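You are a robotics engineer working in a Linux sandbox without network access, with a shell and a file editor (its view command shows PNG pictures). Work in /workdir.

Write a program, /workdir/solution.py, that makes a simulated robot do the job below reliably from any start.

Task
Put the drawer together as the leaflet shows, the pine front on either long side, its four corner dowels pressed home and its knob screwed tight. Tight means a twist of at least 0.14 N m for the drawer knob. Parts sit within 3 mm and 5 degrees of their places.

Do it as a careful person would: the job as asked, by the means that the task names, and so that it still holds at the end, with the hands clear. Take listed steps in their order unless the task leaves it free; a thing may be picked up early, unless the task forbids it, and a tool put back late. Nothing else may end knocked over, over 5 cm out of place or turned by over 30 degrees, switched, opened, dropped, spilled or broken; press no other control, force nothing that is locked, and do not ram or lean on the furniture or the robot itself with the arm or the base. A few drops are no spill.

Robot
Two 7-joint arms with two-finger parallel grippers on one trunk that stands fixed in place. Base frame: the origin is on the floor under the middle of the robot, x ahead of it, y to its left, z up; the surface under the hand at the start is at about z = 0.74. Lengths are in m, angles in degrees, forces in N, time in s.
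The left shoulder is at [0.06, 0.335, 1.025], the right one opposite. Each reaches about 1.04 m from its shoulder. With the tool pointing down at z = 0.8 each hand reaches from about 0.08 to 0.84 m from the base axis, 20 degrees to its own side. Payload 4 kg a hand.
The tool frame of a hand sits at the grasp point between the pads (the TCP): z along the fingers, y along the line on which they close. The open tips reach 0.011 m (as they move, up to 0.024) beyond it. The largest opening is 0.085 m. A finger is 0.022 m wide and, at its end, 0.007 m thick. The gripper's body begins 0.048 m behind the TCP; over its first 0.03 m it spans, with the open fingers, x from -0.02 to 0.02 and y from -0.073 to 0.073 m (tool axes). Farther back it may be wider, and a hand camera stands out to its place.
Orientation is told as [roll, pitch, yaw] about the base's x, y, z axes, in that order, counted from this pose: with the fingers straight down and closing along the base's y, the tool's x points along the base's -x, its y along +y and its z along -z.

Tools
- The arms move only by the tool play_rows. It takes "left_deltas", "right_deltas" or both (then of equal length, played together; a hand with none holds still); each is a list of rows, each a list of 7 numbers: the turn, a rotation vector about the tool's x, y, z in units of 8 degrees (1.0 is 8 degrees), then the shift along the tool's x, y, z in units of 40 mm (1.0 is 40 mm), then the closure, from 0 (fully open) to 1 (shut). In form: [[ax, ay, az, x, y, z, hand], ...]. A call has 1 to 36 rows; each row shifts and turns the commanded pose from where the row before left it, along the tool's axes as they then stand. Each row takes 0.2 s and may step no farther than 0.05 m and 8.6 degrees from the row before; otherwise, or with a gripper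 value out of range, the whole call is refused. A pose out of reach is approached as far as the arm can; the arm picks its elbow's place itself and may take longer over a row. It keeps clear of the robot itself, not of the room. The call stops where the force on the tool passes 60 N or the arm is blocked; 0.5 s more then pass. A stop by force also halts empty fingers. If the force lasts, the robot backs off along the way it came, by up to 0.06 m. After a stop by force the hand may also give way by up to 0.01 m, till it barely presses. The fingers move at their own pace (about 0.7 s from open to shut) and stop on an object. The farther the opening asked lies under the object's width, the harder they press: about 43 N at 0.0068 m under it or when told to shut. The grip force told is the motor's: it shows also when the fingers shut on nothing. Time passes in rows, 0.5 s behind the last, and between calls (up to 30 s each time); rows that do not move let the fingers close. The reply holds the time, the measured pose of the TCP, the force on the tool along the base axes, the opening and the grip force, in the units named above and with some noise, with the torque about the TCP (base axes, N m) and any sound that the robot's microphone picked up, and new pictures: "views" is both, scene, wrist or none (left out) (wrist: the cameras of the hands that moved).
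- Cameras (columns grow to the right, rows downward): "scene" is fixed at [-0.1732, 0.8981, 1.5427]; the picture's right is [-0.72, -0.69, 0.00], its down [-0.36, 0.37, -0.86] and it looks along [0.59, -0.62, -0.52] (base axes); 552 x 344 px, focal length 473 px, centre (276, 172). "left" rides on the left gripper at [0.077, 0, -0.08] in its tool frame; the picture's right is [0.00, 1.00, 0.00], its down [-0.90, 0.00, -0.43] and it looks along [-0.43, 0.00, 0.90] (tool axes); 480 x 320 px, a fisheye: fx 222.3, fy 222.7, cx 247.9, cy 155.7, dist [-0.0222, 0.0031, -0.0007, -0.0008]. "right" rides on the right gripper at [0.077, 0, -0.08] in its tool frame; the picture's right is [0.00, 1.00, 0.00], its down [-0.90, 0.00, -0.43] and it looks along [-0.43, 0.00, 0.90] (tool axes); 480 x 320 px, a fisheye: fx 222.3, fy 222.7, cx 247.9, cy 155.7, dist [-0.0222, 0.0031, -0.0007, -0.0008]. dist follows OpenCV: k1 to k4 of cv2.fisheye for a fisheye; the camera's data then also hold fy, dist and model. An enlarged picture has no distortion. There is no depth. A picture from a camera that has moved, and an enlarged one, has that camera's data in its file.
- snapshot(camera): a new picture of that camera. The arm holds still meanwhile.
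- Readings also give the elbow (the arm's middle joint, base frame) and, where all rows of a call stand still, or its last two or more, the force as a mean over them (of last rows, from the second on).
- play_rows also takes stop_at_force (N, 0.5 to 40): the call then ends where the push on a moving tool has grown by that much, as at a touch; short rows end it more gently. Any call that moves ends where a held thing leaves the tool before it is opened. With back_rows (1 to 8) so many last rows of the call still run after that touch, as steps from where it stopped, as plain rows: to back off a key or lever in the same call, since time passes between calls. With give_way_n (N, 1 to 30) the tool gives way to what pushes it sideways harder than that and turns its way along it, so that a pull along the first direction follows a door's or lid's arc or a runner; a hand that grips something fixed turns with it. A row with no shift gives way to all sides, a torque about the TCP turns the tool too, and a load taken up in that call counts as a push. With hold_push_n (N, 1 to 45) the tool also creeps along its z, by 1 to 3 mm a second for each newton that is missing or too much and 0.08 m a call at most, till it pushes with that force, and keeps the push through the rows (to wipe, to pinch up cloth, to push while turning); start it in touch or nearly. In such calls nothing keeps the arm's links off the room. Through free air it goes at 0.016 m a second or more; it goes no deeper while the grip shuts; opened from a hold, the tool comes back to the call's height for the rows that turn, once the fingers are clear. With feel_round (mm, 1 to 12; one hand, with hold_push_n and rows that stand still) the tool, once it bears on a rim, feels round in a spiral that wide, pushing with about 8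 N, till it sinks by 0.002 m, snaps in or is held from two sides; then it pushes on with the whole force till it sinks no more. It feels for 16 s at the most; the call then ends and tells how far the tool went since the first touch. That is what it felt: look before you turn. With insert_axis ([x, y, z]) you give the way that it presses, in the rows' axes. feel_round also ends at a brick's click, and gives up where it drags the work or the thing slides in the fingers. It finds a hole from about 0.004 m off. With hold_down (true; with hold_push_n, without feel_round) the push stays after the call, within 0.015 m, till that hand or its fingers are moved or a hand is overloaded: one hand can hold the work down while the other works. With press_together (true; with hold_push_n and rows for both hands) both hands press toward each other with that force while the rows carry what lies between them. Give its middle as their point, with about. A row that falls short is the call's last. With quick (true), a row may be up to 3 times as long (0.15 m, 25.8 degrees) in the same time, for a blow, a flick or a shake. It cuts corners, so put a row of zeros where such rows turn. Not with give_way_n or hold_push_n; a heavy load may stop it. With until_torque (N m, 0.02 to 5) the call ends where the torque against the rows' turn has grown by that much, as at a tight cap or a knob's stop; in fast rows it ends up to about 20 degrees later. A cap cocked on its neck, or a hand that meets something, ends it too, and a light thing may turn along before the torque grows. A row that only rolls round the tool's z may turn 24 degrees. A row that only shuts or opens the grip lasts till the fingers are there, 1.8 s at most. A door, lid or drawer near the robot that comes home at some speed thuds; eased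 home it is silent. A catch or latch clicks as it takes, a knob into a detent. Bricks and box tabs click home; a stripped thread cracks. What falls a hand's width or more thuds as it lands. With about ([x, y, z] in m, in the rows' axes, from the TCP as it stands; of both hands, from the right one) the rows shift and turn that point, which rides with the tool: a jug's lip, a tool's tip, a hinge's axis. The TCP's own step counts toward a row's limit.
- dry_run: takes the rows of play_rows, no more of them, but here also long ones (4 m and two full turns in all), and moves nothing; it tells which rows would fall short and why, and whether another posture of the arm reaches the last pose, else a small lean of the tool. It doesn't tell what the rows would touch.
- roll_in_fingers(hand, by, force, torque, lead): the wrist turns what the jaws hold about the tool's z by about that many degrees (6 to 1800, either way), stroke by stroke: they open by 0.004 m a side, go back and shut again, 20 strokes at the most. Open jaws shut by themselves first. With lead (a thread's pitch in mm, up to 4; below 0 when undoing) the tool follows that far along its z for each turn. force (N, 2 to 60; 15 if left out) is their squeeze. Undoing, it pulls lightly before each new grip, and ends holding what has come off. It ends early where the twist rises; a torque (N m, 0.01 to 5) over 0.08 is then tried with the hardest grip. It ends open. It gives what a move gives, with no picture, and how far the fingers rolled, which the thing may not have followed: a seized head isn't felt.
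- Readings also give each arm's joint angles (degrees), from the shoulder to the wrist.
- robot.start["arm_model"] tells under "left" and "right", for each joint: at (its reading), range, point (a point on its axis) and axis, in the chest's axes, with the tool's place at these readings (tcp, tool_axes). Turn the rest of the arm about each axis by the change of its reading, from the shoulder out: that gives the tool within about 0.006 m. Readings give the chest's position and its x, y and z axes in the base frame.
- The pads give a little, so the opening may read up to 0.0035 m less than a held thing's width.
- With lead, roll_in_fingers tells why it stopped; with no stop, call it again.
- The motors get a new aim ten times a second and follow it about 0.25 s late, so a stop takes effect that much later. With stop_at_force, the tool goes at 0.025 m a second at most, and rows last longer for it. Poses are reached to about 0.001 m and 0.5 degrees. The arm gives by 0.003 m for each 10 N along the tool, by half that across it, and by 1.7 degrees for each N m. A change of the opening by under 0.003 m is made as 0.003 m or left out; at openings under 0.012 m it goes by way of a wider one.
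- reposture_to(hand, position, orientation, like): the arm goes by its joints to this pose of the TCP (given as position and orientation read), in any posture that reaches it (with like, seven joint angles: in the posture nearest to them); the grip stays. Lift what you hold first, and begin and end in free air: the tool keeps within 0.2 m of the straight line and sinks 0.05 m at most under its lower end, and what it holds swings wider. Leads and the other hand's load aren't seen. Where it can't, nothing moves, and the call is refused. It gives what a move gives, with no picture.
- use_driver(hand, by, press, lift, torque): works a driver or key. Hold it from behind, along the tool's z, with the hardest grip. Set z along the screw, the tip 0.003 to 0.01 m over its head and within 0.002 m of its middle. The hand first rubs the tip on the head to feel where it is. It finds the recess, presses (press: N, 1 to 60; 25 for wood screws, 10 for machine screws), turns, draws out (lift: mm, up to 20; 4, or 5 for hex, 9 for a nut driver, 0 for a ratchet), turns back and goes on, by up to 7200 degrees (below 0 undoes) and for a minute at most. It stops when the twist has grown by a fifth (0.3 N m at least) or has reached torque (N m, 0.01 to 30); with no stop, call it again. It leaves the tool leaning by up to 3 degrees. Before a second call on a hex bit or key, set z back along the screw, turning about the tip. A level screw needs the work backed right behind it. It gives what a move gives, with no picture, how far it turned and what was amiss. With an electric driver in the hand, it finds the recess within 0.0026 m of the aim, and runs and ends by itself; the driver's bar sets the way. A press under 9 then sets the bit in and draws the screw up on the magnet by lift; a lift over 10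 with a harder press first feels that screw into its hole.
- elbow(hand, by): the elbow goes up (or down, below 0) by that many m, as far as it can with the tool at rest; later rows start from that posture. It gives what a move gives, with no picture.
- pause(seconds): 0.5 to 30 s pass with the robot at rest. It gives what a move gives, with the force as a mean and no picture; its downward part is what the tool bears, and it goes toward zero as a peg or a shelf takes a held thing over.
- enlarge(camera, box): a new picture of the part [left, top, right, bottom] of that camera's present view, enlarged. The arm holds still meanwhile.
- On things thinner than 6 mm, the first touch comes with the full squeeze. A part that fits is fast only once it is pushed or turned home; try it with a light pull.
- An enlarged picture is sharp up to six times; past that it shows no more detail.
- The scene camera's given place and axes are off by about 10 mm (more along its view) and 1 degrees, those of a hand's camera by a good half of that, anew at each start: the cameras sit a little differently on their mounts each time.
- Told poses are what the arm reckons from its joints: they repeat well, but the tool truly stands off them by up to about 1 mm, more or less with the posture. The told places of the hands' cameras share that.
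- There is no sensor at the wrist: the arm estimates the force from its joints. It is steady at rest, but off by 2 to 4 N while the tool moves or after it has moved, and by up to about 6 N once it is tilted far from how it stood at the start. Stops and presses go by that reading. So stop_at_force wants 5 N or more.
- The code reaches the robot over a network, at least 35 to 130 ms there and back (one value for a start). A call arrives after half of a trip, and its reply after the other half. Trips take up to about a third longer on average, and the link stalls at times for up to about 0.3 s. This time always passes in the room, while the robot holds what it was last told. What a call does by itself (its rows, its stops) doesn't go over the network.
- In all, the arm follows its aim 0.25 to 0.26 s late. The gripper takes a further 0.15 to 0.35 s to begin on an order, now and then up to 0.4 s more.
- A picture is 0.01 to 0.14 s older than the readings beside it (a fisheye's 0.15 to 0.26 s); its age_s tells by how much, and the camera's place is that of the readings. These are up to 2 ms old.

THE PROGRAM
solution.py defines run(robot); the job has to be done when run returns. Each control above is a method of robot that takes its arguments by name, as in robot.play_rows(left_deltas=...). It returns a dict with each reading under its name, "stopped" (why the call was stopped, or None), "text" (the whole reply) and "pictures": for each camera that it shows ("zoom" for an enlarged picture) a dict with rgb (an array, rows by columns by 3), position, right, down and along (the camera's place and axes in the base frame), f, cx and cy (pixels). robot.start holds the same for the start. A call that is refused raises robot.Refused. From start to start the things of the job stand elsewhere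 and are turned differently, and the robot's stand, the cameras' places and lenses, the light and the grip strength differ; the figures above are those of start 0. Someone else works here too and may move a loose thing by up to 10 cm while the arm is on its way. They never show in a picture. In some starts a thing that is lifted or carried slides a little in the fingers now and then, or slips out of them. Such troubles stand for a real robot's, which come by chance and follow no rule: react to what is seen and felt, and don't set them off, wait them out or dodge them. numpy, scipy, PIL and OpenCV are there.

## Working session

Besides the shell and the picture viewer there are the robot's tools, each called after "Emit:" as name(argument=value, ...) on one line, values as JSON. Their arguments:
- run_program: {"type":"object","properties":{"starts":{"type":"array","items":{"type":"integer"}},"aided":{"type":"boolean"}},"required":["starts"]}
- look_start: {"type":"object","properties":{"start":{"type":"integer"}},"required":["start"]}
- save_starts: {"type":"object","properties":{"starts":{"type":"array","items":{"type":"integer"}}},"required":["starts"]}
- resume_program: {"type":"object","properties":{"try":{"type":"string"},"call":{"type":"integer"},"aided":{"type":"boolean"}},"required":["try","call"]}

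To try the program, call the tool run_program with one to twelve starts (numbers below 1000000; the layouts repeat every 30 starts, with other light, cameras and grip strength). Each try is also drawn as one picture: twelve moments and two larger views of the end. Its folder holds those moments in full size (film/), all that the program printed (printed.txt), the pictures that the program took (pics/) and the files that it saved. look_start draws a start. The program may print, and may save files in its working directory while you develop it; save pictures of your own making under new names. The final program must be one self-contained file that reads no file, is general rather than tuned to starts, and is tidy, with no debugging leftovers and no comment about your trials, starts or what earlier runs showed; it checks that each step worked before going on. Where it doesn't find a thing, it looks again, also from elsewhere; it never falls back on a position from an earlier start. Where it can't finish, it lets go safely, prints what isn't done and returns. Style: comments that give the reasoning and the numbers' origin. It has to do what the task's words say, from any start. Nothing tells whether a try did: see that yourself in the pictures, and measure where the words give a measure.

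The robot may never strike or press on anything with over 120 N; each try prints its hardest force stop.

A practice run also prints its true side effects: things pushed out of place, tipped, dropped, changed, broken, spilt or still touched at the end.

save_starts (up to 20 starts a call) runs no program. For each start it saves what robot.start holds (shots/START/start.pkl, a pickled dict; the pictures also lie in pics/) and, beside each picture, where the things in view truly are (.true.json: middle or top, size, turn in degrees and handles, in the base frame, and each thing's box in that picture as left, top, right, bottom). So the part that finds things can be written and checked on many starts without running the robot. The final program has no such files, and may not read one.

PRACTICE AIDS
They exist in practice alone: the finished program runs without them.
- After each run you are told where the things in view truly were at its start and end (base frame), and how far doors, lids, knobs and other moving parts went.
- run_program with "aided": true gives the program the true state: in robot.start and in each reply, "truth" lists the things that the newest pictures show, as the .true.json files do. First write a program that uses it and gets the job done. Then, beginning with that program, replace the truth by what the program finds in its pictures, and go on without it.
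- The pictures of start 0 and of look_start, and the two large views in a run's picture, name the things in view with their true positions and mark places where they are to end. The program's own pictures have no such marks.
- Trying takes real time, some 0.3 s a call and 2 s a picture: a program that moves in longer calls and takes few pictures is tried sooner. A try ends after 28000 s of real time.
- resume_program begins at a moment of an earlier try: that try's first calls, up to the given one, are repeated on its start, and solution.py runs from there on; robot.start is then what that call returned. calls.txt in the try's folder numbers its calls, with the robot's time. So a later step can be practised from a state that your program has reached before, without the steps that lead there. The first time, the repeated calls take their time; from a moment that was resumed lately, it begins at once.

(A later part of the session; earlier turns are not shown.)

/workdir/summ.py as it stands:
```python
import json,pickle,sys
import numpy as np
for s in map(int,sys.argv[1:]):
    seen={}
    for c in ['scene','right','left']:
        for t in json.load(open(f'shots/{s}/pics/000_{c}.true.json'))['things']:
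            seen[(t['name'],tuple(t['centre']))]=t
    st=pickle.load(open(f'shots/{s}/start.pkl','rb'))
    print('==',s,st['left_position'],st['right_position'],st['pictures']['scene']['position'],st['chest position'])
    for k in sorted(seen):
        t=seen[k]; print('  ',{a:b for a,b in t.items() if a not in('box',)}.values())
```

View /workdir/pics/m.png

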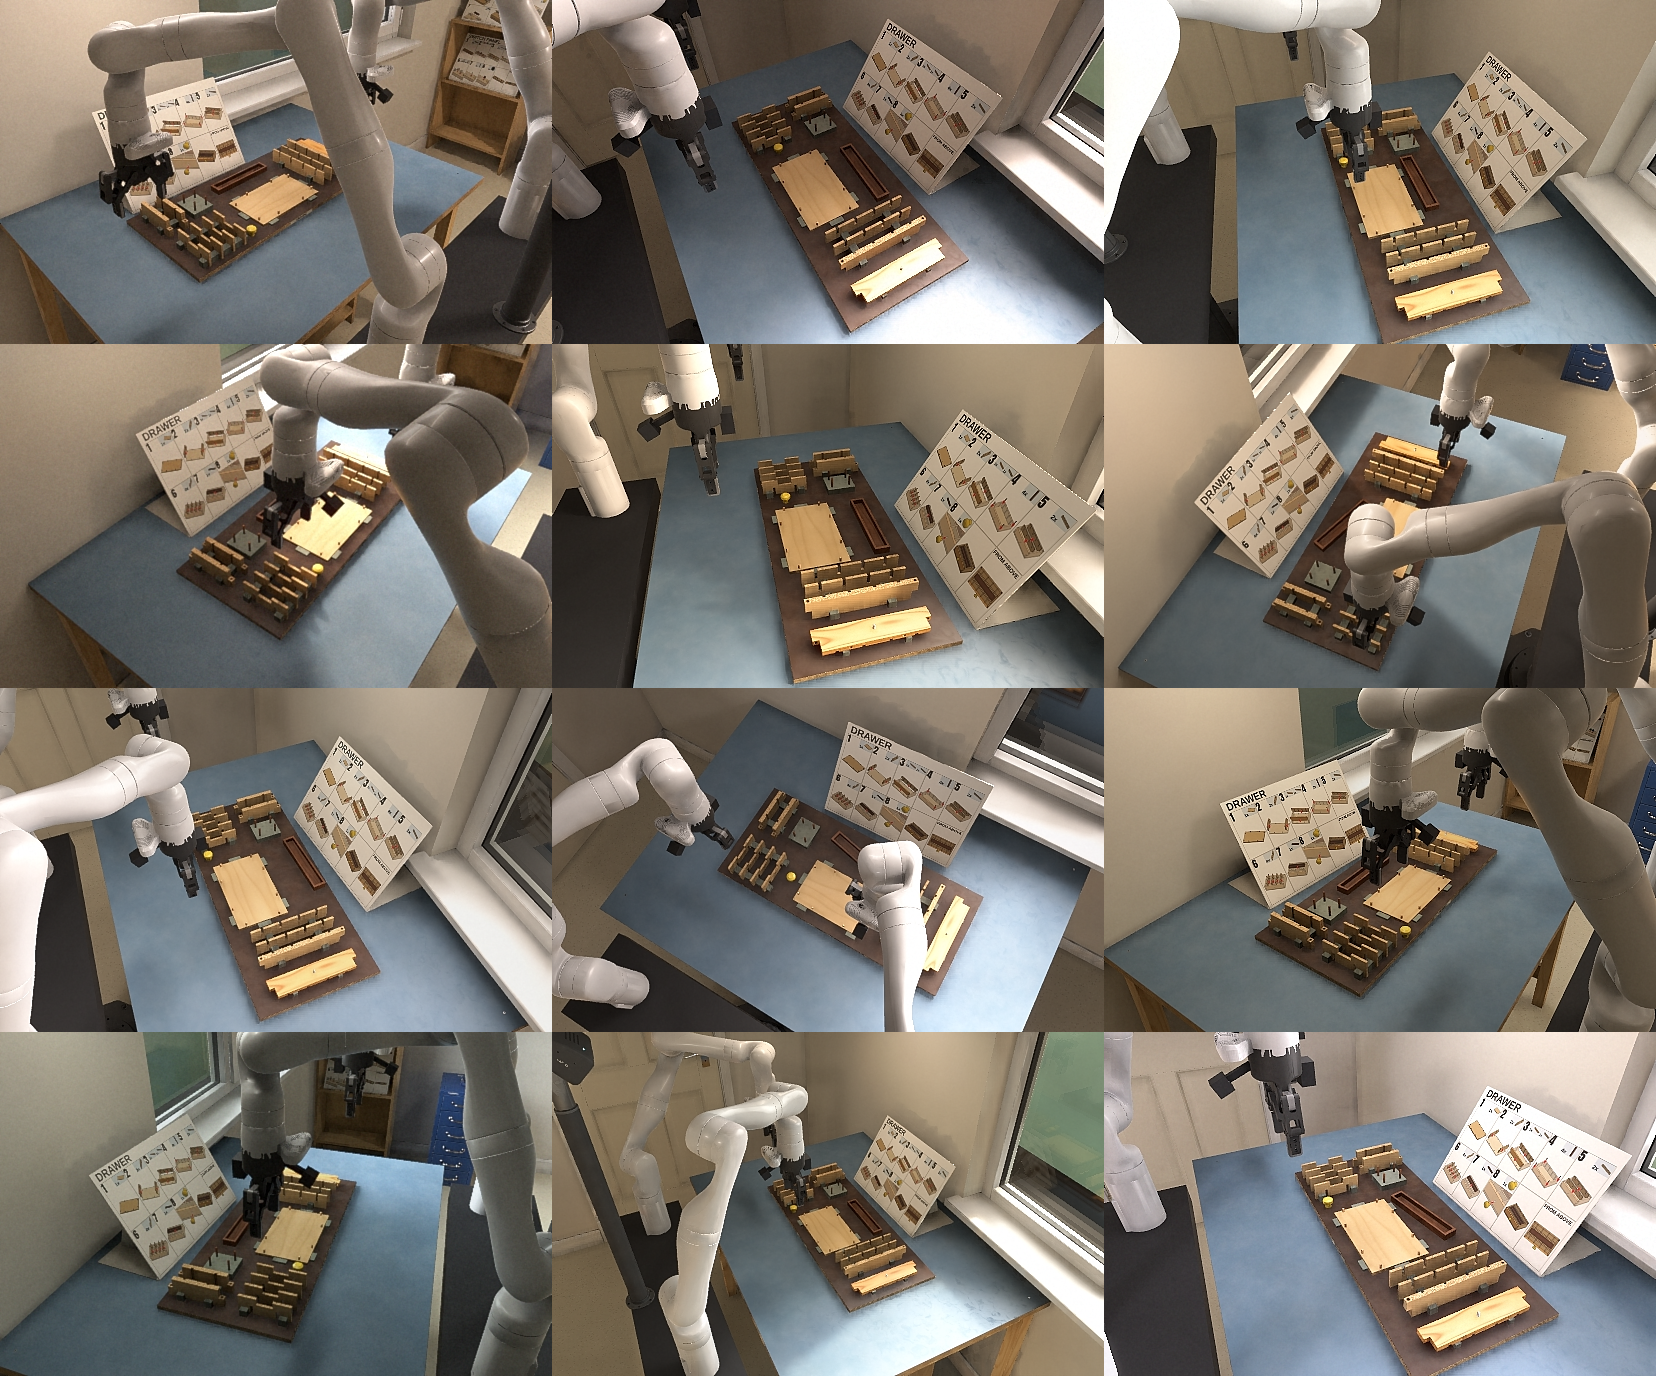

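```bash
cd /workdir; python3 summ.py 27; python3 -c "
import cv2,numpy as np
ims=[cv2.imread(f'shots/{s}/pics/000_scene.png') for s in range(12,30)]
cv2.imwrite('pics/m.png',np.vstack([np.hstack(ims[i*3:i*3+3]) for i in range(3)]))
cv2.imwrite('pics/m2.png',np.vstack([np.hstack(ims[i*3:i*3+3]) for i in range(3,6)]))
"
```

```text
== 27 [0.5046, 0.3723, 1.0879] [0.4564, -0.0558, 1.0171] [ 0.4214 -0.4502  1.621 ] [-0.0, 0.0001, 1.0248]
   dict_values(['drawer back', [0.512, -0.001, 0.779], [0.23, 0.012, 0.048], 95.0, 0, [0.755, 0.803]])
   dict_values(['drawer board', [0.67, 0.01, 0.756], [0.72, 0.32, 0.033], -90.0, 0, [0.74, 0.773]])
   dict_values(['drawer bottom', [0.615, 0.01, 0.764], [0.23, 0.14, 0.019], -90.0, 0, [0.755, 0.774]])
   dict_values(['drawer knob', [0.545, 0.17, 0.767], [0.026, 0.026, 0.024], -90.0, 0, [0.755, 0.779]])
   dict_values(['drawer side', [0.75, 0.277, 0.782], [0.012, 0.14, 0.048], 90.0, 0, [0.758, 0.806]])
   dict_values(['drawer side', [0.75, 0.325, 0.782], [0.012, 0.14, 0.048], -90.0, 0, [0.758, 0.806]])
   dict_values(['long divider', [0.67, -0.188, 0.78], [0.213, 0.006, 0.044], 0.0, 0, [0.758, 0.802]])
   dict_values(['long divider', [0.67, -0.15, 0.78], [0.213, 0.006, 0.044], 0.0, 0, [0.758, 0.802]])
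   dict_values(['pencil trough', [0.765, 0.01, 0.764], [0.203, 0.037, 0.018], -90.0, 0, [0.755, 0.773]])
   dict_values(['pine drawer front', [0.67, -0.3, 0.779], [0.23, 0.048, 0.023], 0.0, 0, [0.767, 0.79]])
   dict_values(['short divider', [0.585, 0.211, 0.78], [0.006, 0.123, 0.044], -90.0, 0, [0.758, 0.802]])
   dict_values(['short divider', [0.585, 0.249, 0.78], [0.006, 0.123, 0.044], -90.0, 0, [0.758, 0.802]])
   dict_values(['short divider', [0.585, 0.287, 0.78], [0.006, 0.123, 0.044], -90.0, 0, [0.758, 0.802]])
   dict_values(['short divider', [0.585, 0.325, 0.78], [0.006, 0.123, 0.044], -90.0, 0, [0.758, 0.802]])
   dict_values(['walnut dowel', [0.715, 0.222, 0.78], [0.006, 0.006, 0.043], -90.0, 0, [0.759, 0.802]])
```

View /workdir/pics/m.png

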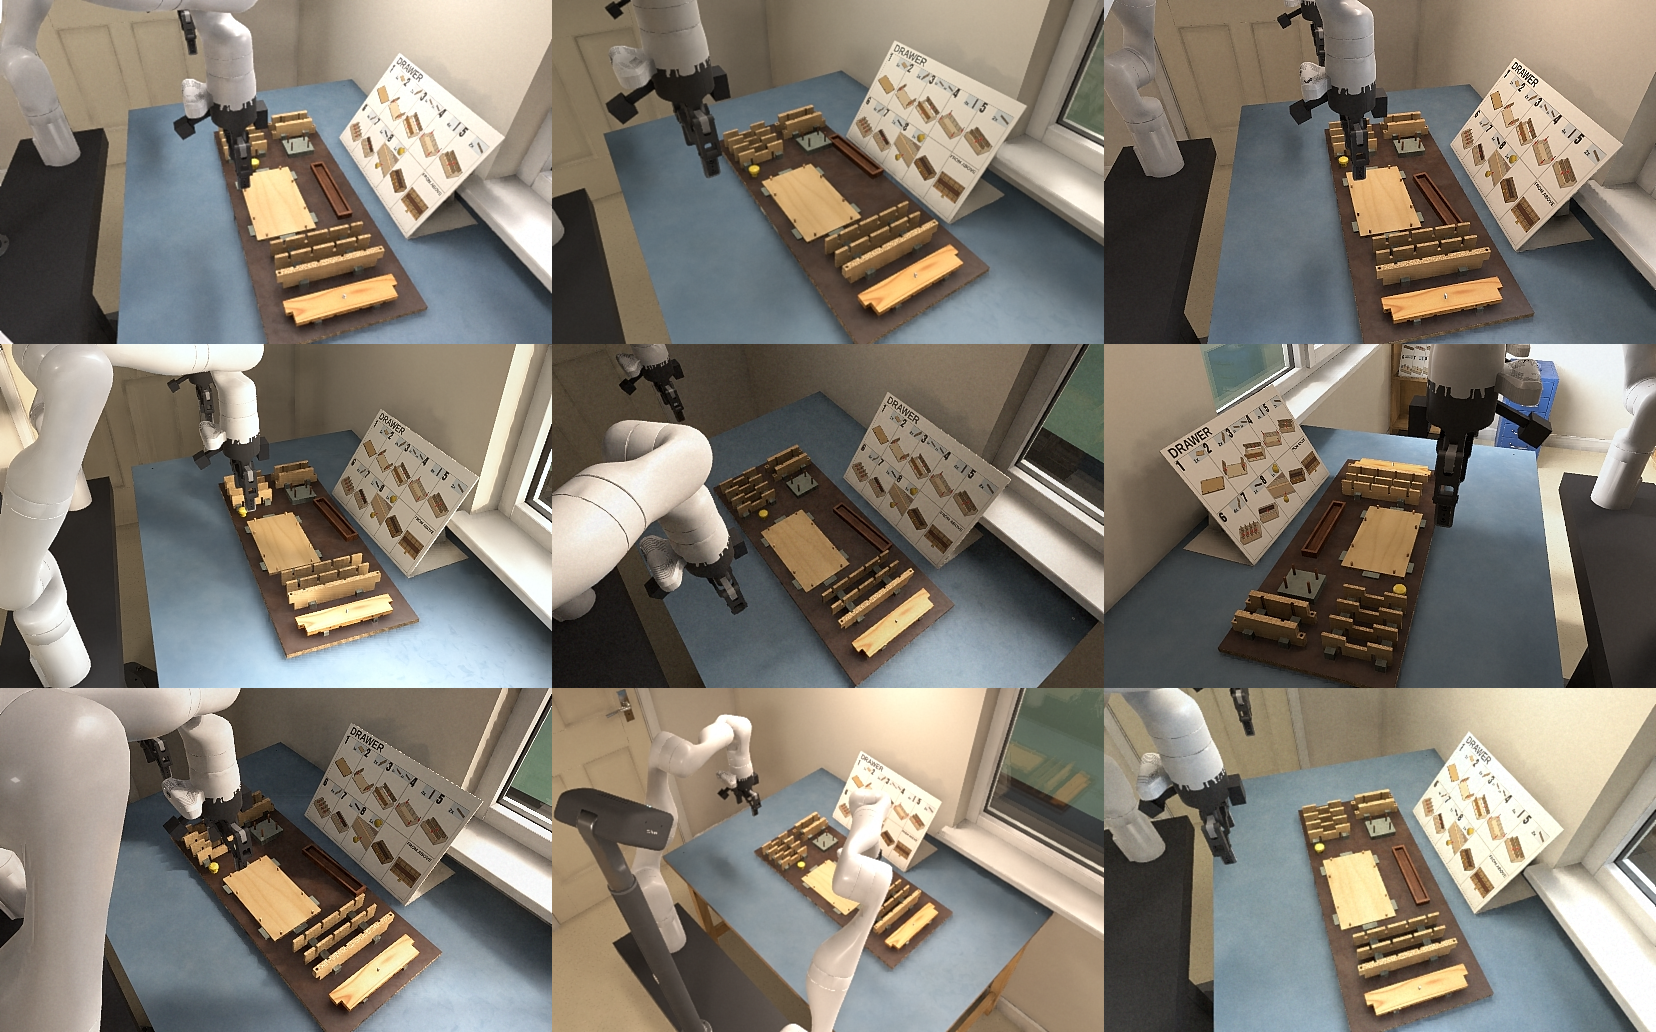

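View /workdir/pics/m2.png

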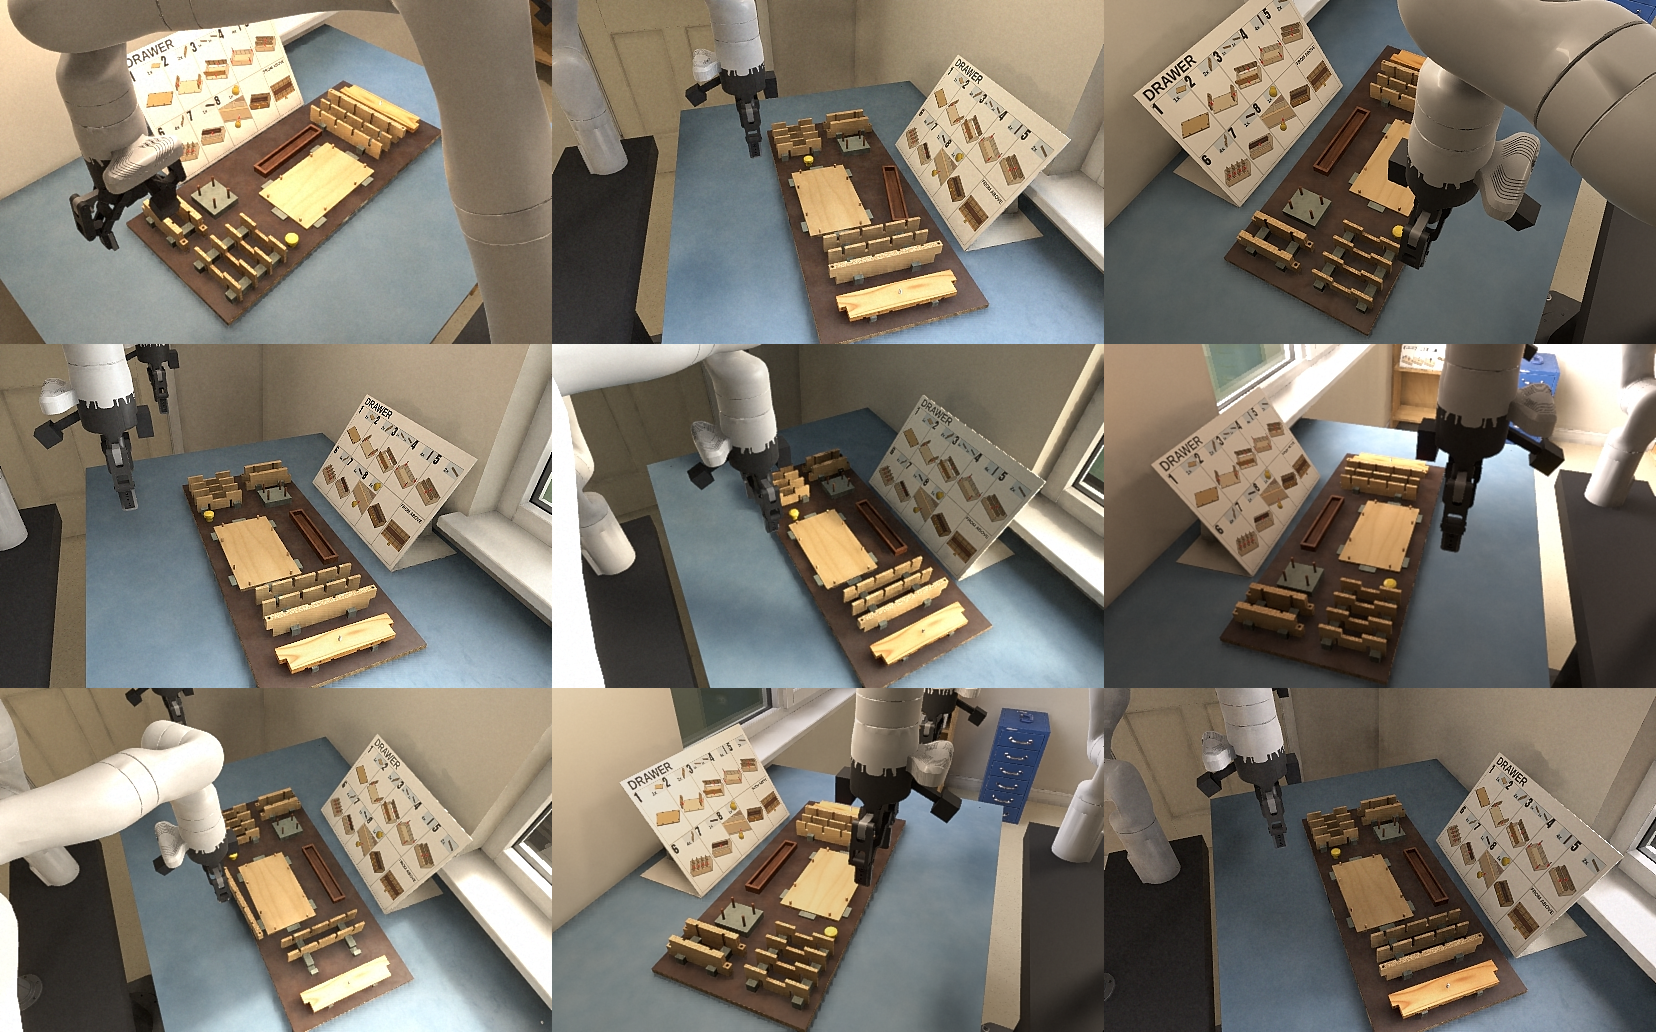

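```bash
mkdir -p /workdir/dev && cd /workdir && cat > dev/base.py <<'E'
import numpy as np, cv2, pickle, os, time
from scipy.spatial.transform import Rotation as Rot
R0 = np.diag([-1.0, 1.0, -1.0])
def ori(r=0, p=0, y=0):
    return Rot.from_euler('xyz', [r, p, y], degrees=True).as_matrix() @ R0
def rpy(R):
    return Rot.from_matrix(R @ R0).as_euler('xyz', degrees=True)
class Bot:
    def __init__(s, robot):
        s.r = robot; s.last = dict(robot.start); s.n = 0
        s.grip = {h: max(0, 1 - robot.start[h + '_width'] / 0.085) for h in ('left', 'right')}
    def upd(s, rep):
        s.last.update(rep); return rep
    def pose(s, h):
        return np.array(s.last[h + '_position']), ori(*s.last[h + '_orientation'])
    def rows(s, p0, Ra, p1, Rb, g, step=0.04, turn=8.0):
        rv = Rot.from_matrix(Ra.T @ Rb).as_rotvec()
        n = int(max(1, np.ceil(np.linalg.norm(p1 - p0) / step), np.ceil(np.degrees(np.linalg.norm(rv)) / turn)))
        out = []; R = Ra
        for i in range(n):
            out.append(list(np.degrees(rv) / n / 8) + list(R.T @ (p1 - p0) / n / 0.04) + [g])
            R = R @ Rot.from_rotvec(rv / n).as_matrix()
        return [[float(v) for v in r] for r in out]
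    def move(s, h, p, R=None, g=None, step=0.04, turn=8.0, **kw):
        p0, Ra = s.pose(h)
        if g is not None: s.grip[h] = g
        rows = s.rows(p0, Ra, np.array(p, float), Ra if R is None else R, s.grip[h], step, turn)
        for i in range(0, len(rows), 36):
            rep = s.upd(s.r.play_rows(**{h + '_deltas': rows[i:i + 36]}, **kw))
            if rep['stopped']: print('stopped', rep['stopped']); break
        return rep
    def save(s, name, pic):
        pickle.dump(pic, open(name + '.pkl', 'wb'))
        cv2.imwrite(name + '.png', pic['rgb'][:, :, ::-1])
    def snap(s, cam, name):
        rep = s.r.snapshot(camera=cam); pic = rep['pictures'][cam]; s.save(name, pic); return pic
    def zoom(s, cam, box, name):
        rep = s.r.enlarge(camera=cam, box=box); pic = rep['pictures']['zoom']; s.save(name, pic); return pic
E
cat > dev/e1.py <<'E'
def run(robot):
    print(os.getcwd(), os.path.exists('/workdir/dev/base.py'))
    b = Bot(robot)
    t=time.time()
    r = b.move('right', [0.70, 0.06, 1.05], ori(0, -35, 0))
    print(r['text']); print(r.keys(), time.time()-t)
    p = b.snap('right', 'leaf0')
    print(time.time()-t)
    p = b.zoom('right', [90, 60, 400, 260], 'leaf1')
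    print({k: (v if k != 'rgb' else v.shape) for k, v in p.items()}, time.time()-t)
    r = b.move('right', [0.68, 0.06, 1.05], ori(0, -45, 180-180))
    b.snap('scene', 'sc')
    b.snap('right', 'leaf2')
E
cat dev/base.py dev/e1.py > solution.py
```

```text
(no output)
```

Emit:
run_program(starts=[1])

```text
start 1: the program ran to its end; ended at 4 s after 6 calls; force stops 0; side effects: none; picture: runs/004_start1/film.png
truly, at the start (base frame, m): drawer side middle [0.75, 0.375, 0.782], turned -90.0 degrees; drawer side middle [0.75, 0.327, 0.782], turned 90.0 degrees; drawer back middle [0.67, -0.18, 0.782], turned 0.0 degrees; pine drawer front middle [0.67, -0.25, 0.779], turned 0.0 degrees; long divider middle [0.67, -0.1, 0.78], turned 0.0 degrees; long divider middle [0.67, -0.138, 0.78], turned 0.0 degrees; short divider middle [0.585, 0.375, 0.78], turned -90.0 degrees; short divider middle [0.585, 0.337, 0.78], turned -90.0 degrees; short divider middle [0.585, 0.299, 0.78], turned -90.0 degrees; short divider middle [0.585, 0.261, 0.78], turned -90.0 degrees; pencil trough middle [0.757, 0.038, 0.764], turned 88.0 degrees; drawer knob middle [0.589, 0.229, 0.767], turned 77.0 degrees; drawer bottom middle [0.615, 0.06, 0.764], turned -90.0 degrees; drawer board middle [0.67, 0.06, 0.756], turned -90.0 degrees
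truly, at the end (base frame, m): drawer side middle [0.75, 0.375, 0.782], turned -90.0 degrees; drawer side middle [0.75, 0.327, 0.782], turned 90.0 degrees; drawer back middle [0.67, -0.18, 0.782], turned 0.0 degrees; pine drawer front middle [0.67, -0.25, 0.779], turned 0.0 degrees; long divider middle [0.67, -0.1, 0.78], turned 0.0 degrees; long divider middle [0.67, -0.138, 0.78], turned 0.0 degrees; short divider middle [0.585, 0.375, 0.78], turned -90.0 degrees; short divider middle [0.585, 0.337, 0.78], turned -90.0 degrees; short divider middle [0.585, 0.299, 0.78], turned -90.0 degrees; short divider middle [0.585, 0.261, 0.78], turned -90.0 degrees; pencil trough middle [0.757, 0.038, 0.764], turned 88.0 degrees; drawer knob middle [0.589, 0.229, 0.767], turned 77.0 degrees; walnut dowel middle [0.715, 0.272, 0.78], turned -90.0 degrees; walnut dowel middle [0.765, 0.272, 0.78], turned -90.0 degrees; walnut dowel middle [0.715, 0.234, 0.78], turned -90.0 degrees; walnut dowel middle [0.765, 0.234, 0.78], turned -90.0 degrees
/workdir/runs/004_start1 True
clock: 2.5
left_position: [0.4436, 0.3132, 1.0758]
left_orientation: [0.0, 0.1, 0.1]
left_wrist_force: [-0.1, -0.4, -0.2]
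left_moment: [0.07, 0.03, 0.04]
left_width: 0.0851
left_grasp_force: 0.0
left_joint angles: [46.9, 13.7, 57.1, 91.0, -11.6, 81.7, -168.9]
left_elbow: [0.1379, 0.2589, 1.4321]
right_position: [0.6998, 0.0602, 1.0495]
right_orientation: [-0.1, -34.8, 0.1]
right_wrist_force: [0.5, -0.5, -0.2]
right_moment: [0.16, 0.12, 0.11]
right_width: 0.0851
right_grasp_force: 0.0
right_joint angles: [41.6, 44.0, 4.1, 50.3, 21.5, 59.6, 134.1]
right_elbow: [0.282, -0.1398, 1.3269]
right joints allow a turn about the tool's z of: [340.0, -50.0]
chest position: [0.0001, 0.0, 1.0247]
chest axes: [[1.0, 0.0, 0.0], [0.0, 1.0, 0.0], [0.0, 0.0, 1.0]]
dict_keys(['stopped', 'text', 'clock', 'left_position', 'left_orientation', 'left_wrist_force', 'left_moment', 'left_width', 'left_grasp_force', 'left_joint angles', 'left_elbow', 'right_position', 'right_orientation', 'right_wrist_force', 'right_moment', 'right_width', 'right_grasp_force', 'right_joint angles', 'right_elbow', "right joints allow a turn about the tool's z of", 'chest position', 'chest axes', 'pictures']) 1.7668259143829346
2.5010409355163574
{'position': array([0.5915, 0.0596, 1.0712]), 'right': array([-1.3e-03,  1.0e+00,  1.0e-04]), 'down': array([4.949e-01, 5.000e-04, 8.689e-01]), 'along': array([ 0.8689,  0.0012, -0.4949]), 'f': 252.5, 'cx': 246.7, 'cy': 231.7, 'age_s': 0.175, 'rgb': (480, 480, 3)} 3.0581371784210205
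```

```bash
cd /workdir; ls -R runs/004_start1; cat runs/004_start1/calls.txt
```

```text
runs/004_start1:
calls.txt
film
film.png
leaf0.pkl
leaf0.png
leaf1.pkl
leaf1.png
leaf2.pkl
leaf2.png
pics
printed.txt
sc.pkl
sc.png
solution.py

runs/004_start1/film:
00_0s.png
01_0s.png
02_0s.png
03_4s.png
04_4s.png
05_4s.png
06_4s.png
07_4s.png
08_4s.png
09_4s.png
10_4s.png
11_4s.png

runs/004_start1/pics:
000_left.json
000_left.png
000_right.json
000_right.png
000_scene.json
000_scene.png
002_right.json
002_right.png
003_zoom.json
003_zoom.png
005_scene.json
005_scene.png
006_right.json
006_right.png
1 2.5 s play_rows
2 2.7 s snapshot
3 2.8 s enlarge
4 3.9 s play_rows
5 4.0 s snapshot
6 4.2 s snapshot
```

View /workdir/runs/004_start1/leaf0.png

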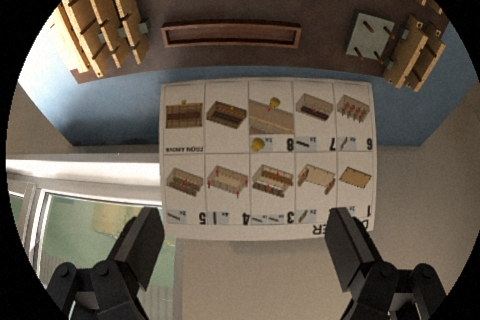

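View /workdir/runs/004_start1/leaf1.png

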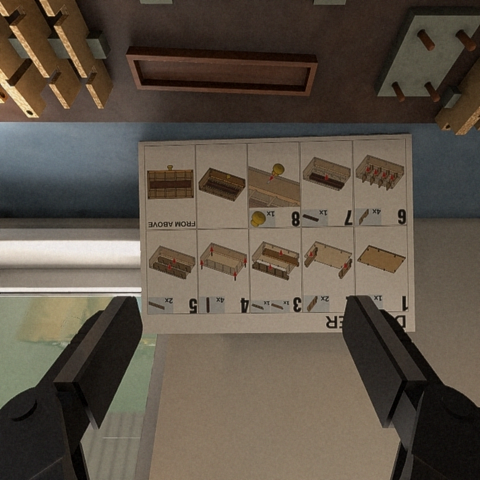

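View /workdir/runs/004_start1/film.png

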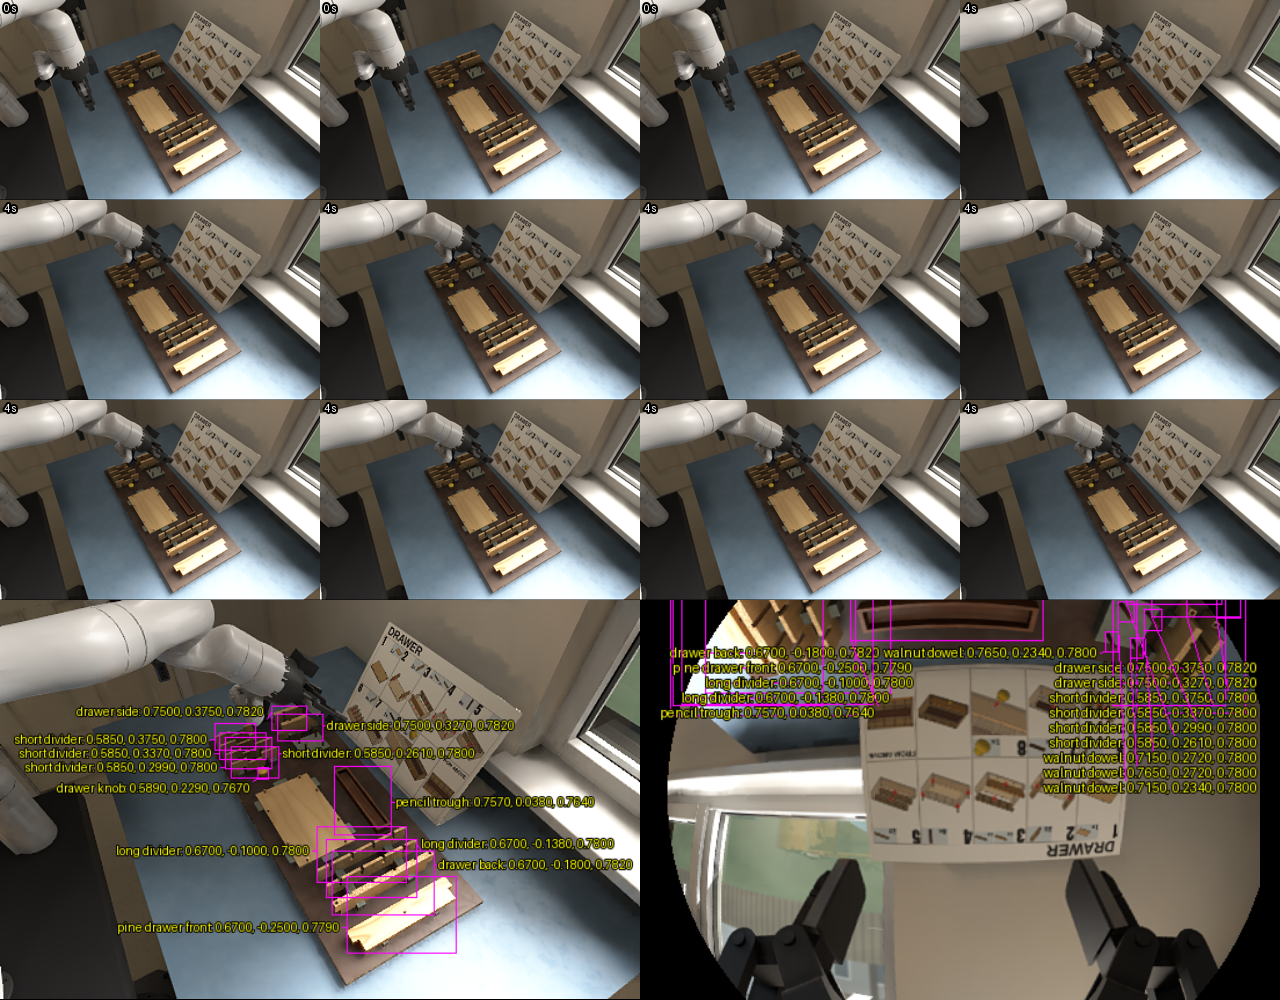

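```bash
cd /workdir && cat >> dev/base.py <<'E'
def project(pic, P):
    P = np.atleast_2d(np.asarray(P, float)) - pic['position']
    x, y, z = P @ pic['right'], P @ pic['down'], P @ pic['along']
    if pic.get('model') == 'fisheye':
        r = np.hypot(x, y) + 1e-12; th = np.arctan2(r, z); k = pic['dist']
        d = th * (1 + k[0] * th**2 + k[1] * th**4 + k[2] * th**6 + k[3] * th**8)
        return np.c_[pic['cx'] + pic['f'] * d * x / r, pic['cy'] + pic['fy'] * d * y / r]
    return np.c_[pic['cx'] + pic['f'] * x / z, pic['cy'] + pic['f'] * y / z]
def box_at(pic, P, half):
    u, v = project(pic, P)[0]
    u = min(max(u, half), 480 - half); v = min(max(v, half), 320 - half)
    return [int(u - half), int(v - half), int(u + half), int(v + half)]
E
cat > dev/e1.py <<'E'
def run(robot):
    b = Bot(robot)
    r = b.move('left', [0.4, 0.45, 1.1])
    r = b.move('right', [0.70, 0.06, 1.05], ori(0, -35, 0))
    p = b.snap('right', 'leaf0')
    k=0
    for v in (188,118):
        for u in (355,315,272,228,185):
            b.zoom('right', [u-38, v-38, u+38, v+38], f'leaf_{k}'); k+=1
    def views(tag, pos, R, pts):
        b.move('right', pos, R)
        p = b.snap('right', tag)
        for i,(P,half) in enumerate(pts):
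            z=b.zoom('right', box_at(p,P,half), f'{tag}_{i}')
            print(tag,i,box_at(p,P,half),{k: (v if k != 'rgb' else v.shape) for k, v in z.items()})
    views('bot',[0.58,0.06,0.93],ori(),[([0.615,0.06,0.765],100),([0.56,0.16,0.765],40),([0.56,-0.04,0.765],40),([0.757,0.038,0.765],85),([0.589,0.229,0.767],40)])
    views('sid',[0.62,0.28,0.95],ori(),[([0.585,0.32,0.78],90),([0.75,0.35,0.78],70),([0.74,0.253,0.78],40),([0.589,0.229,0.767],40)])
    views('bac',[0.62,-0.18,0.95],ori(),[([0.67,-0.18,0.78],100),([0.57,-0.2,0.78],60),([0.67,-0.25,0.78],40)])
    views('bac2',[0.67,-0.30,0.93],ori(0,0,90),[([0.67,-0.18,0.78],120),([0.57,-0.2,0.78],60),([0.67,-0.25,0.78],40)])
    views('bac3',[0.67,-0.05,0.93],ori(0,0,-90),[([0.67,-0.18,0.78],120),([0.57,-0.2,0.78],60),([0.67,-0.25,0.78],40)])
    views('sid2',[0.67,0.16,0.93],ori(0,0,90),[([0.585,0.30,0.78],80),([0.75,0.33,0.78],80),([0.74,0.253,0.78],40),([0.589,0.229,0.767],40)])
E
cat dev/base.py dev/e1.py > solution.py
```

```text
(no output)
```

Emit:
run_program(starts=[1])

```text
start 1: the program ran to its end; ended at 25 s after 47 calls; force stops 0; side effects: none; picture: runs/005_start1/film.png
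truly, at the start (base frame, m): drawer side middle [0.75, 0.375, 0.782], turned -90.0 degrees; drawer side middle [0.75, 0.327, 0.782], turned 90.0 degrees; drawer back middle [0.67, -0.18, 0.782], turned 0.0 degrees; pine drawer front middle [0.67, -0.25, 0.779], turned 0.0 degrees; long divider middle [0.67, -0.1, 0.78], turned 0.0 degrees; long divider middle [0.67, -0.138, 0.78], turned 0.0 degrees; short divider middle [0.585, 0.375, 0.78], turned -90.0 degrees; short divider middle [0.585, 0.337, 0.78], turned -90.0 degrees; short divider middle [0.585, 0.299, 0.78], turned -90.0 degrees; short divider middle [0.585, 0.261, 0.78], turned -90.0 degrees; pencil trough middle [0.757, 0.038, 0.764], turned 88.0 degrees; drawer knob middle [0.589, 0.229, 0.767], turned 77.0 degrees; drawer bottom middle [0.615, 0.06, 0.764], turned -90.0 degrees; drawer board middle [0.67, 0.06, 0.756], turned -90.0 degrees
truly, at the end (base frame, m): drawer side middle [0.75, 0.375, 0.782], turned -90.0 degrees; drawer side middle [0.75, 0.327, 0.782], turned 90.0 degrees; drawer back middle [0.67, -0.18, 0.782], turned 0.0 degrees; pine drawer front middle [0.67, -0.25, 0.779], turned 0.0 degrees; long divider middle [0.67, -0.1, 0.78], turned 0.0 degrees; long divider middle [0.67, -0.138, 0.78], turned 0.0 degrees; short divider middle [0.585, 0.375, 0.78], turned -90.0 degrees; short divider middle [0.585, 0.337, 0.78], turned -90.0 degrees; short divider middle [0.585, 0.299, 0.78], turned -90.0 degrees; short divider middle [0.585, 0.261, 0.78], turned -90.0 degrees; pencil trough middle [0.757, 0.038, 0.764], turned 88.0 degrees; drawer knob middle [0.589, 0.229, 0.767], turned 77.0 degrees; walnut dowel middle [0.715, 0.272, 0.78], turned -90.0 degrees; walnut dowel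 middle [0.765, 0.272, 0.78], turned -90.0 degrees; walnut dowel middle [0.715, 0.234, 0.78], turned -90.0 degrees; walnut dowel middle [0.765, 0.234, 0.78], turned -90.0 degrees
5887, -0.2899,  1.0209]), 'right': array([-0.6785,  0.7345, -0.0053]), 'down': array([0.6632, 0.6156, 0.4258]), 'along': array([ 0.316 ,  0.2855, -0.9048]), 'f': 675.8, 'cx': -30.7, 'cy': 451.5, 'age_s': 0.19, 'rgb': (480, 480, 3)}
bac2 2 [186, 94, 266, 174] {'position': array([ 0.5887, -0.2898,  1.021 ]), 'right': array([-0.6786,  0.7344, -0.0054]), 'down': array([0.6631, 0.6158, 0.4257]), 'along': array([ 0.316 ,  0.2854, -0.9049]), 'f': 1268.8, 'cx': 373.6, 'cy': 372.0, 'age_s': 0.187, 'rgb': (480, 480, 3)}
bac3 0 [128, 80, 368, 320] {'position': array([0.6703, 0.0263, 1.0099]), 'right': array([ 1.    , -0.0019, -0.0013]), 'down': array([-0.0011, -0.9049,  0.4256]), 'along': array([-0.0021, -0.4256, -0.9049]), 'f': 302.6, 'cx': 239.6, 'cy': 136.3, 'age_s': 0.202, 'rgb': (480, 480, 3)}
bac3 1 [120, 168, 240, 288] {'position': array([0.6703, 0.0261, 1.0099]), 'right': array([ 1.    , -0.0017, -0.0011]), 'down': array([-0.001 , -0.905 ,  0.4254]), 'along': array([-0.0018, -0.4254, -0.905 ]), 'f': 644.7, 'cx': 501.0, 'cy': -35.9, 'age_s': 0.195, 'rgb': (480, 480, 3)}
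bac3 2 [208, 212, 288, 292] {'position': array([0.6703, 0.0261, 1.01  ]), 'right': array([ 1.    , -0.0013, -0.001 ]), 'down': array([-7.000e-04, -9.051e-01,  4.252e-01]), 'along': array([-0.0015, -0.4252, -0.9051]), 'f': 1040.2, 'cx': 239.2, 'cy': -269.0, 'age_s': 0.201, 'rgb': (480, 480, 3)}
sid2 0 [0, 35, 160, 195] {'position': array([0.7389, 0.0564, 1.0094]), 'right': array([ 0.4006, -0.9162, -0.003 ]), 'down': array([-0.8292, -0.364 ,  0.424 ]), 'along': array([-0.3896, -0.1675, -0.9057]), 'f': 111.9, 'cx': 239.8, 'cy': 239.8, 'age_s': 0.191, 'rgb': (480, 480, 3)}
sid2 1 [0, 0, 160, 160] {'position': array([0.7389, 0.0565, 1.0095]), 'right': array([ 0.4009, -0.9161, -0.003 ]), 'down': array([-0.8292, -0.3643,  0.4239]), 'along': array([-0.3895, -0.1675, -0.9057]), 'f': 124.4, 'cx': 266.6, 'cy': 266.6, 'age_s': 0.204, 'rgb': (480, 480, 3)}
sid2 2 [56, 0, 136, 80] {'position': array([0.7389, 0.0565, 1.0095]), 'right': array([ 0.401 , -0.9161, -0.003 ]), 'down': array([-0.8292, -0.3644,  0.4239]), 'along': array([-0.3894, -0.1675, -0.9057]), 'f': 274.0, 'cx': 587.4, 'cy': 587.4, 'age_s': 0.174, 'rgb': (480, 480, 3)}
sid2 3 [50, 85, 130, 165] {'position': array([0.7389, 0.0565, 1.0096]), 'right': array([ 0.4009, -0.9161, -0.003 ]), 'down': array([-0.8292, -0.3643,  0.4238]), 'along': array([-0.3894, -0.1675, -0.9057]), 'f': 627.9, 'cx': 850.9, 'cy': 372.8, 'age_s': 0.18, 'rgb': (480, 480, 3)}
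```

```bash
cd /workdir; cat > dev/mont.py <<'E'
import cv2,sys,numpy as np
# usage: mont.py out cols scale files...
out,cols,sc=sys.argv[1],int(sys.argv[2]),float(sys.argv[3]); fs=sys.argv[4:]
ims=[]
for f in fs:
    rot=f.startswith('R:'); f=f[2:] if rot else f
    im=cv2.imread(f)
    if rot: im=im[::-1,::-1].copy()
    im=cv2.resize(im,None,fx=sc,fy=sc,interpolation=cv2.INTER_CUBIC if sc>1 else cv2.INTER_AREA)
    cv2.putText(im,f.split('/')[-1][:-4],(3,12),0,0.45,(0,255,0),1); ims.append(im)
H=max(i.shape[0] for i in ims);W=max(i.shape[1] for i in ims)
ims=[cv2.copyMakeBorder(i,0,H-i.shape[0],0,W-i.shape[1],0) for i in ims]
while len(ims)%cols: ims.append(np.zeros_like(ims[0]))
cv2.imwrite(out,np.vstack([np.hstack(ims[i:i+cols]) for i in range(0,len(ims),cols)]))
E
d=runs/005_start1; python3 dev/mont.py pics/m.png 3 1 R:$d/leaf_{0,1,2,3,4,5}.png; python3 dev/mont.py pics/m2.png 2 1.3 R:$d/leaf_{6,7,8,9}.png; head -c 1500 $d/printed.txt
```

```text
bot 0 [147, 51, 347, 251] {'position': array([0.5032, 0.058 , 1.0098]), 'right': array([-0.0032,  1.    ,  0.0068]), 'down': array([ 9.018e-01, -1.000e-04,  4.321e-01]), 'along': array([ 0.4321,  0.0076, -0.9018]), 'f': 450.5, 'cx': 242.4, 'cy': 253.0, 'age_s': 0.178, 'rgb': (480, 480, 3)}
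bot 1 [292, 69, 372, 149] {'position': array([0.5032, 0.058 , 1.0098]), 'right': array([-0.0032,  1.    ,  0.0067]), 'down': array([ 0.9019, -0.    ,  0.432 ]), 'along': array([ 0.432 ,  0.0075, -0.9018]), 'f': 1016.4, 'cx': -204.6, 'cy': 494.2, 'age_s': 0.185, 'rgb': (480, 480, 3)}
bot 2 [123, 69, 203, 149] {'position': array([0.5032, 0.058 , 1.0097]), 'right': array([-0.0032,  1.    ,  0.0066]), 'down': array([ 0.9019, -0.    ,  0.432 ]), 'along': array([ 0.432 ,  0.0074, -0.9019]), 'f': 1012.5, 'cx': 687.2, 'cy': 493.6, 'age_s': 0.188, 'rgb': (480, 480, 3)}
bot 3 [148, 149, 318, 319] {'position': array([0.5032, 0.058 , 1.0097]), 'right': array([-0.0032,  1.    ,  0.0065]), 'down': array([ 0.9019, -0.    ,  0.432 ]), 'along': array([ 0.432 ,  0.0073, -0.9019]), 'f': 456.6, 'cx': 287.7, 'cy': 14.7, 'age_s': 0.195, 'rgb': (480, 480, 3)}
bot 4 [335, 94, 415, 174] {'position': array([0.5032, 0.058 , 1.0096]), 'right': array([-0.0032,  1.    ,  0.0065]), 'down': array([9.019e-01, 1.000e-04, 4.320e-01]), 'along': array([ 0.432 ,  0.0073, -0.9019]), 'f': 836.2, 'cx': -347.7, 'cy': 348.9, 'age_s': 0.201, 'rgb': (480, 480, 3)}
sid 0 [300, 35, 480, 215] {'position': array([0.5156, 0.1281, 1.0151]),
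```

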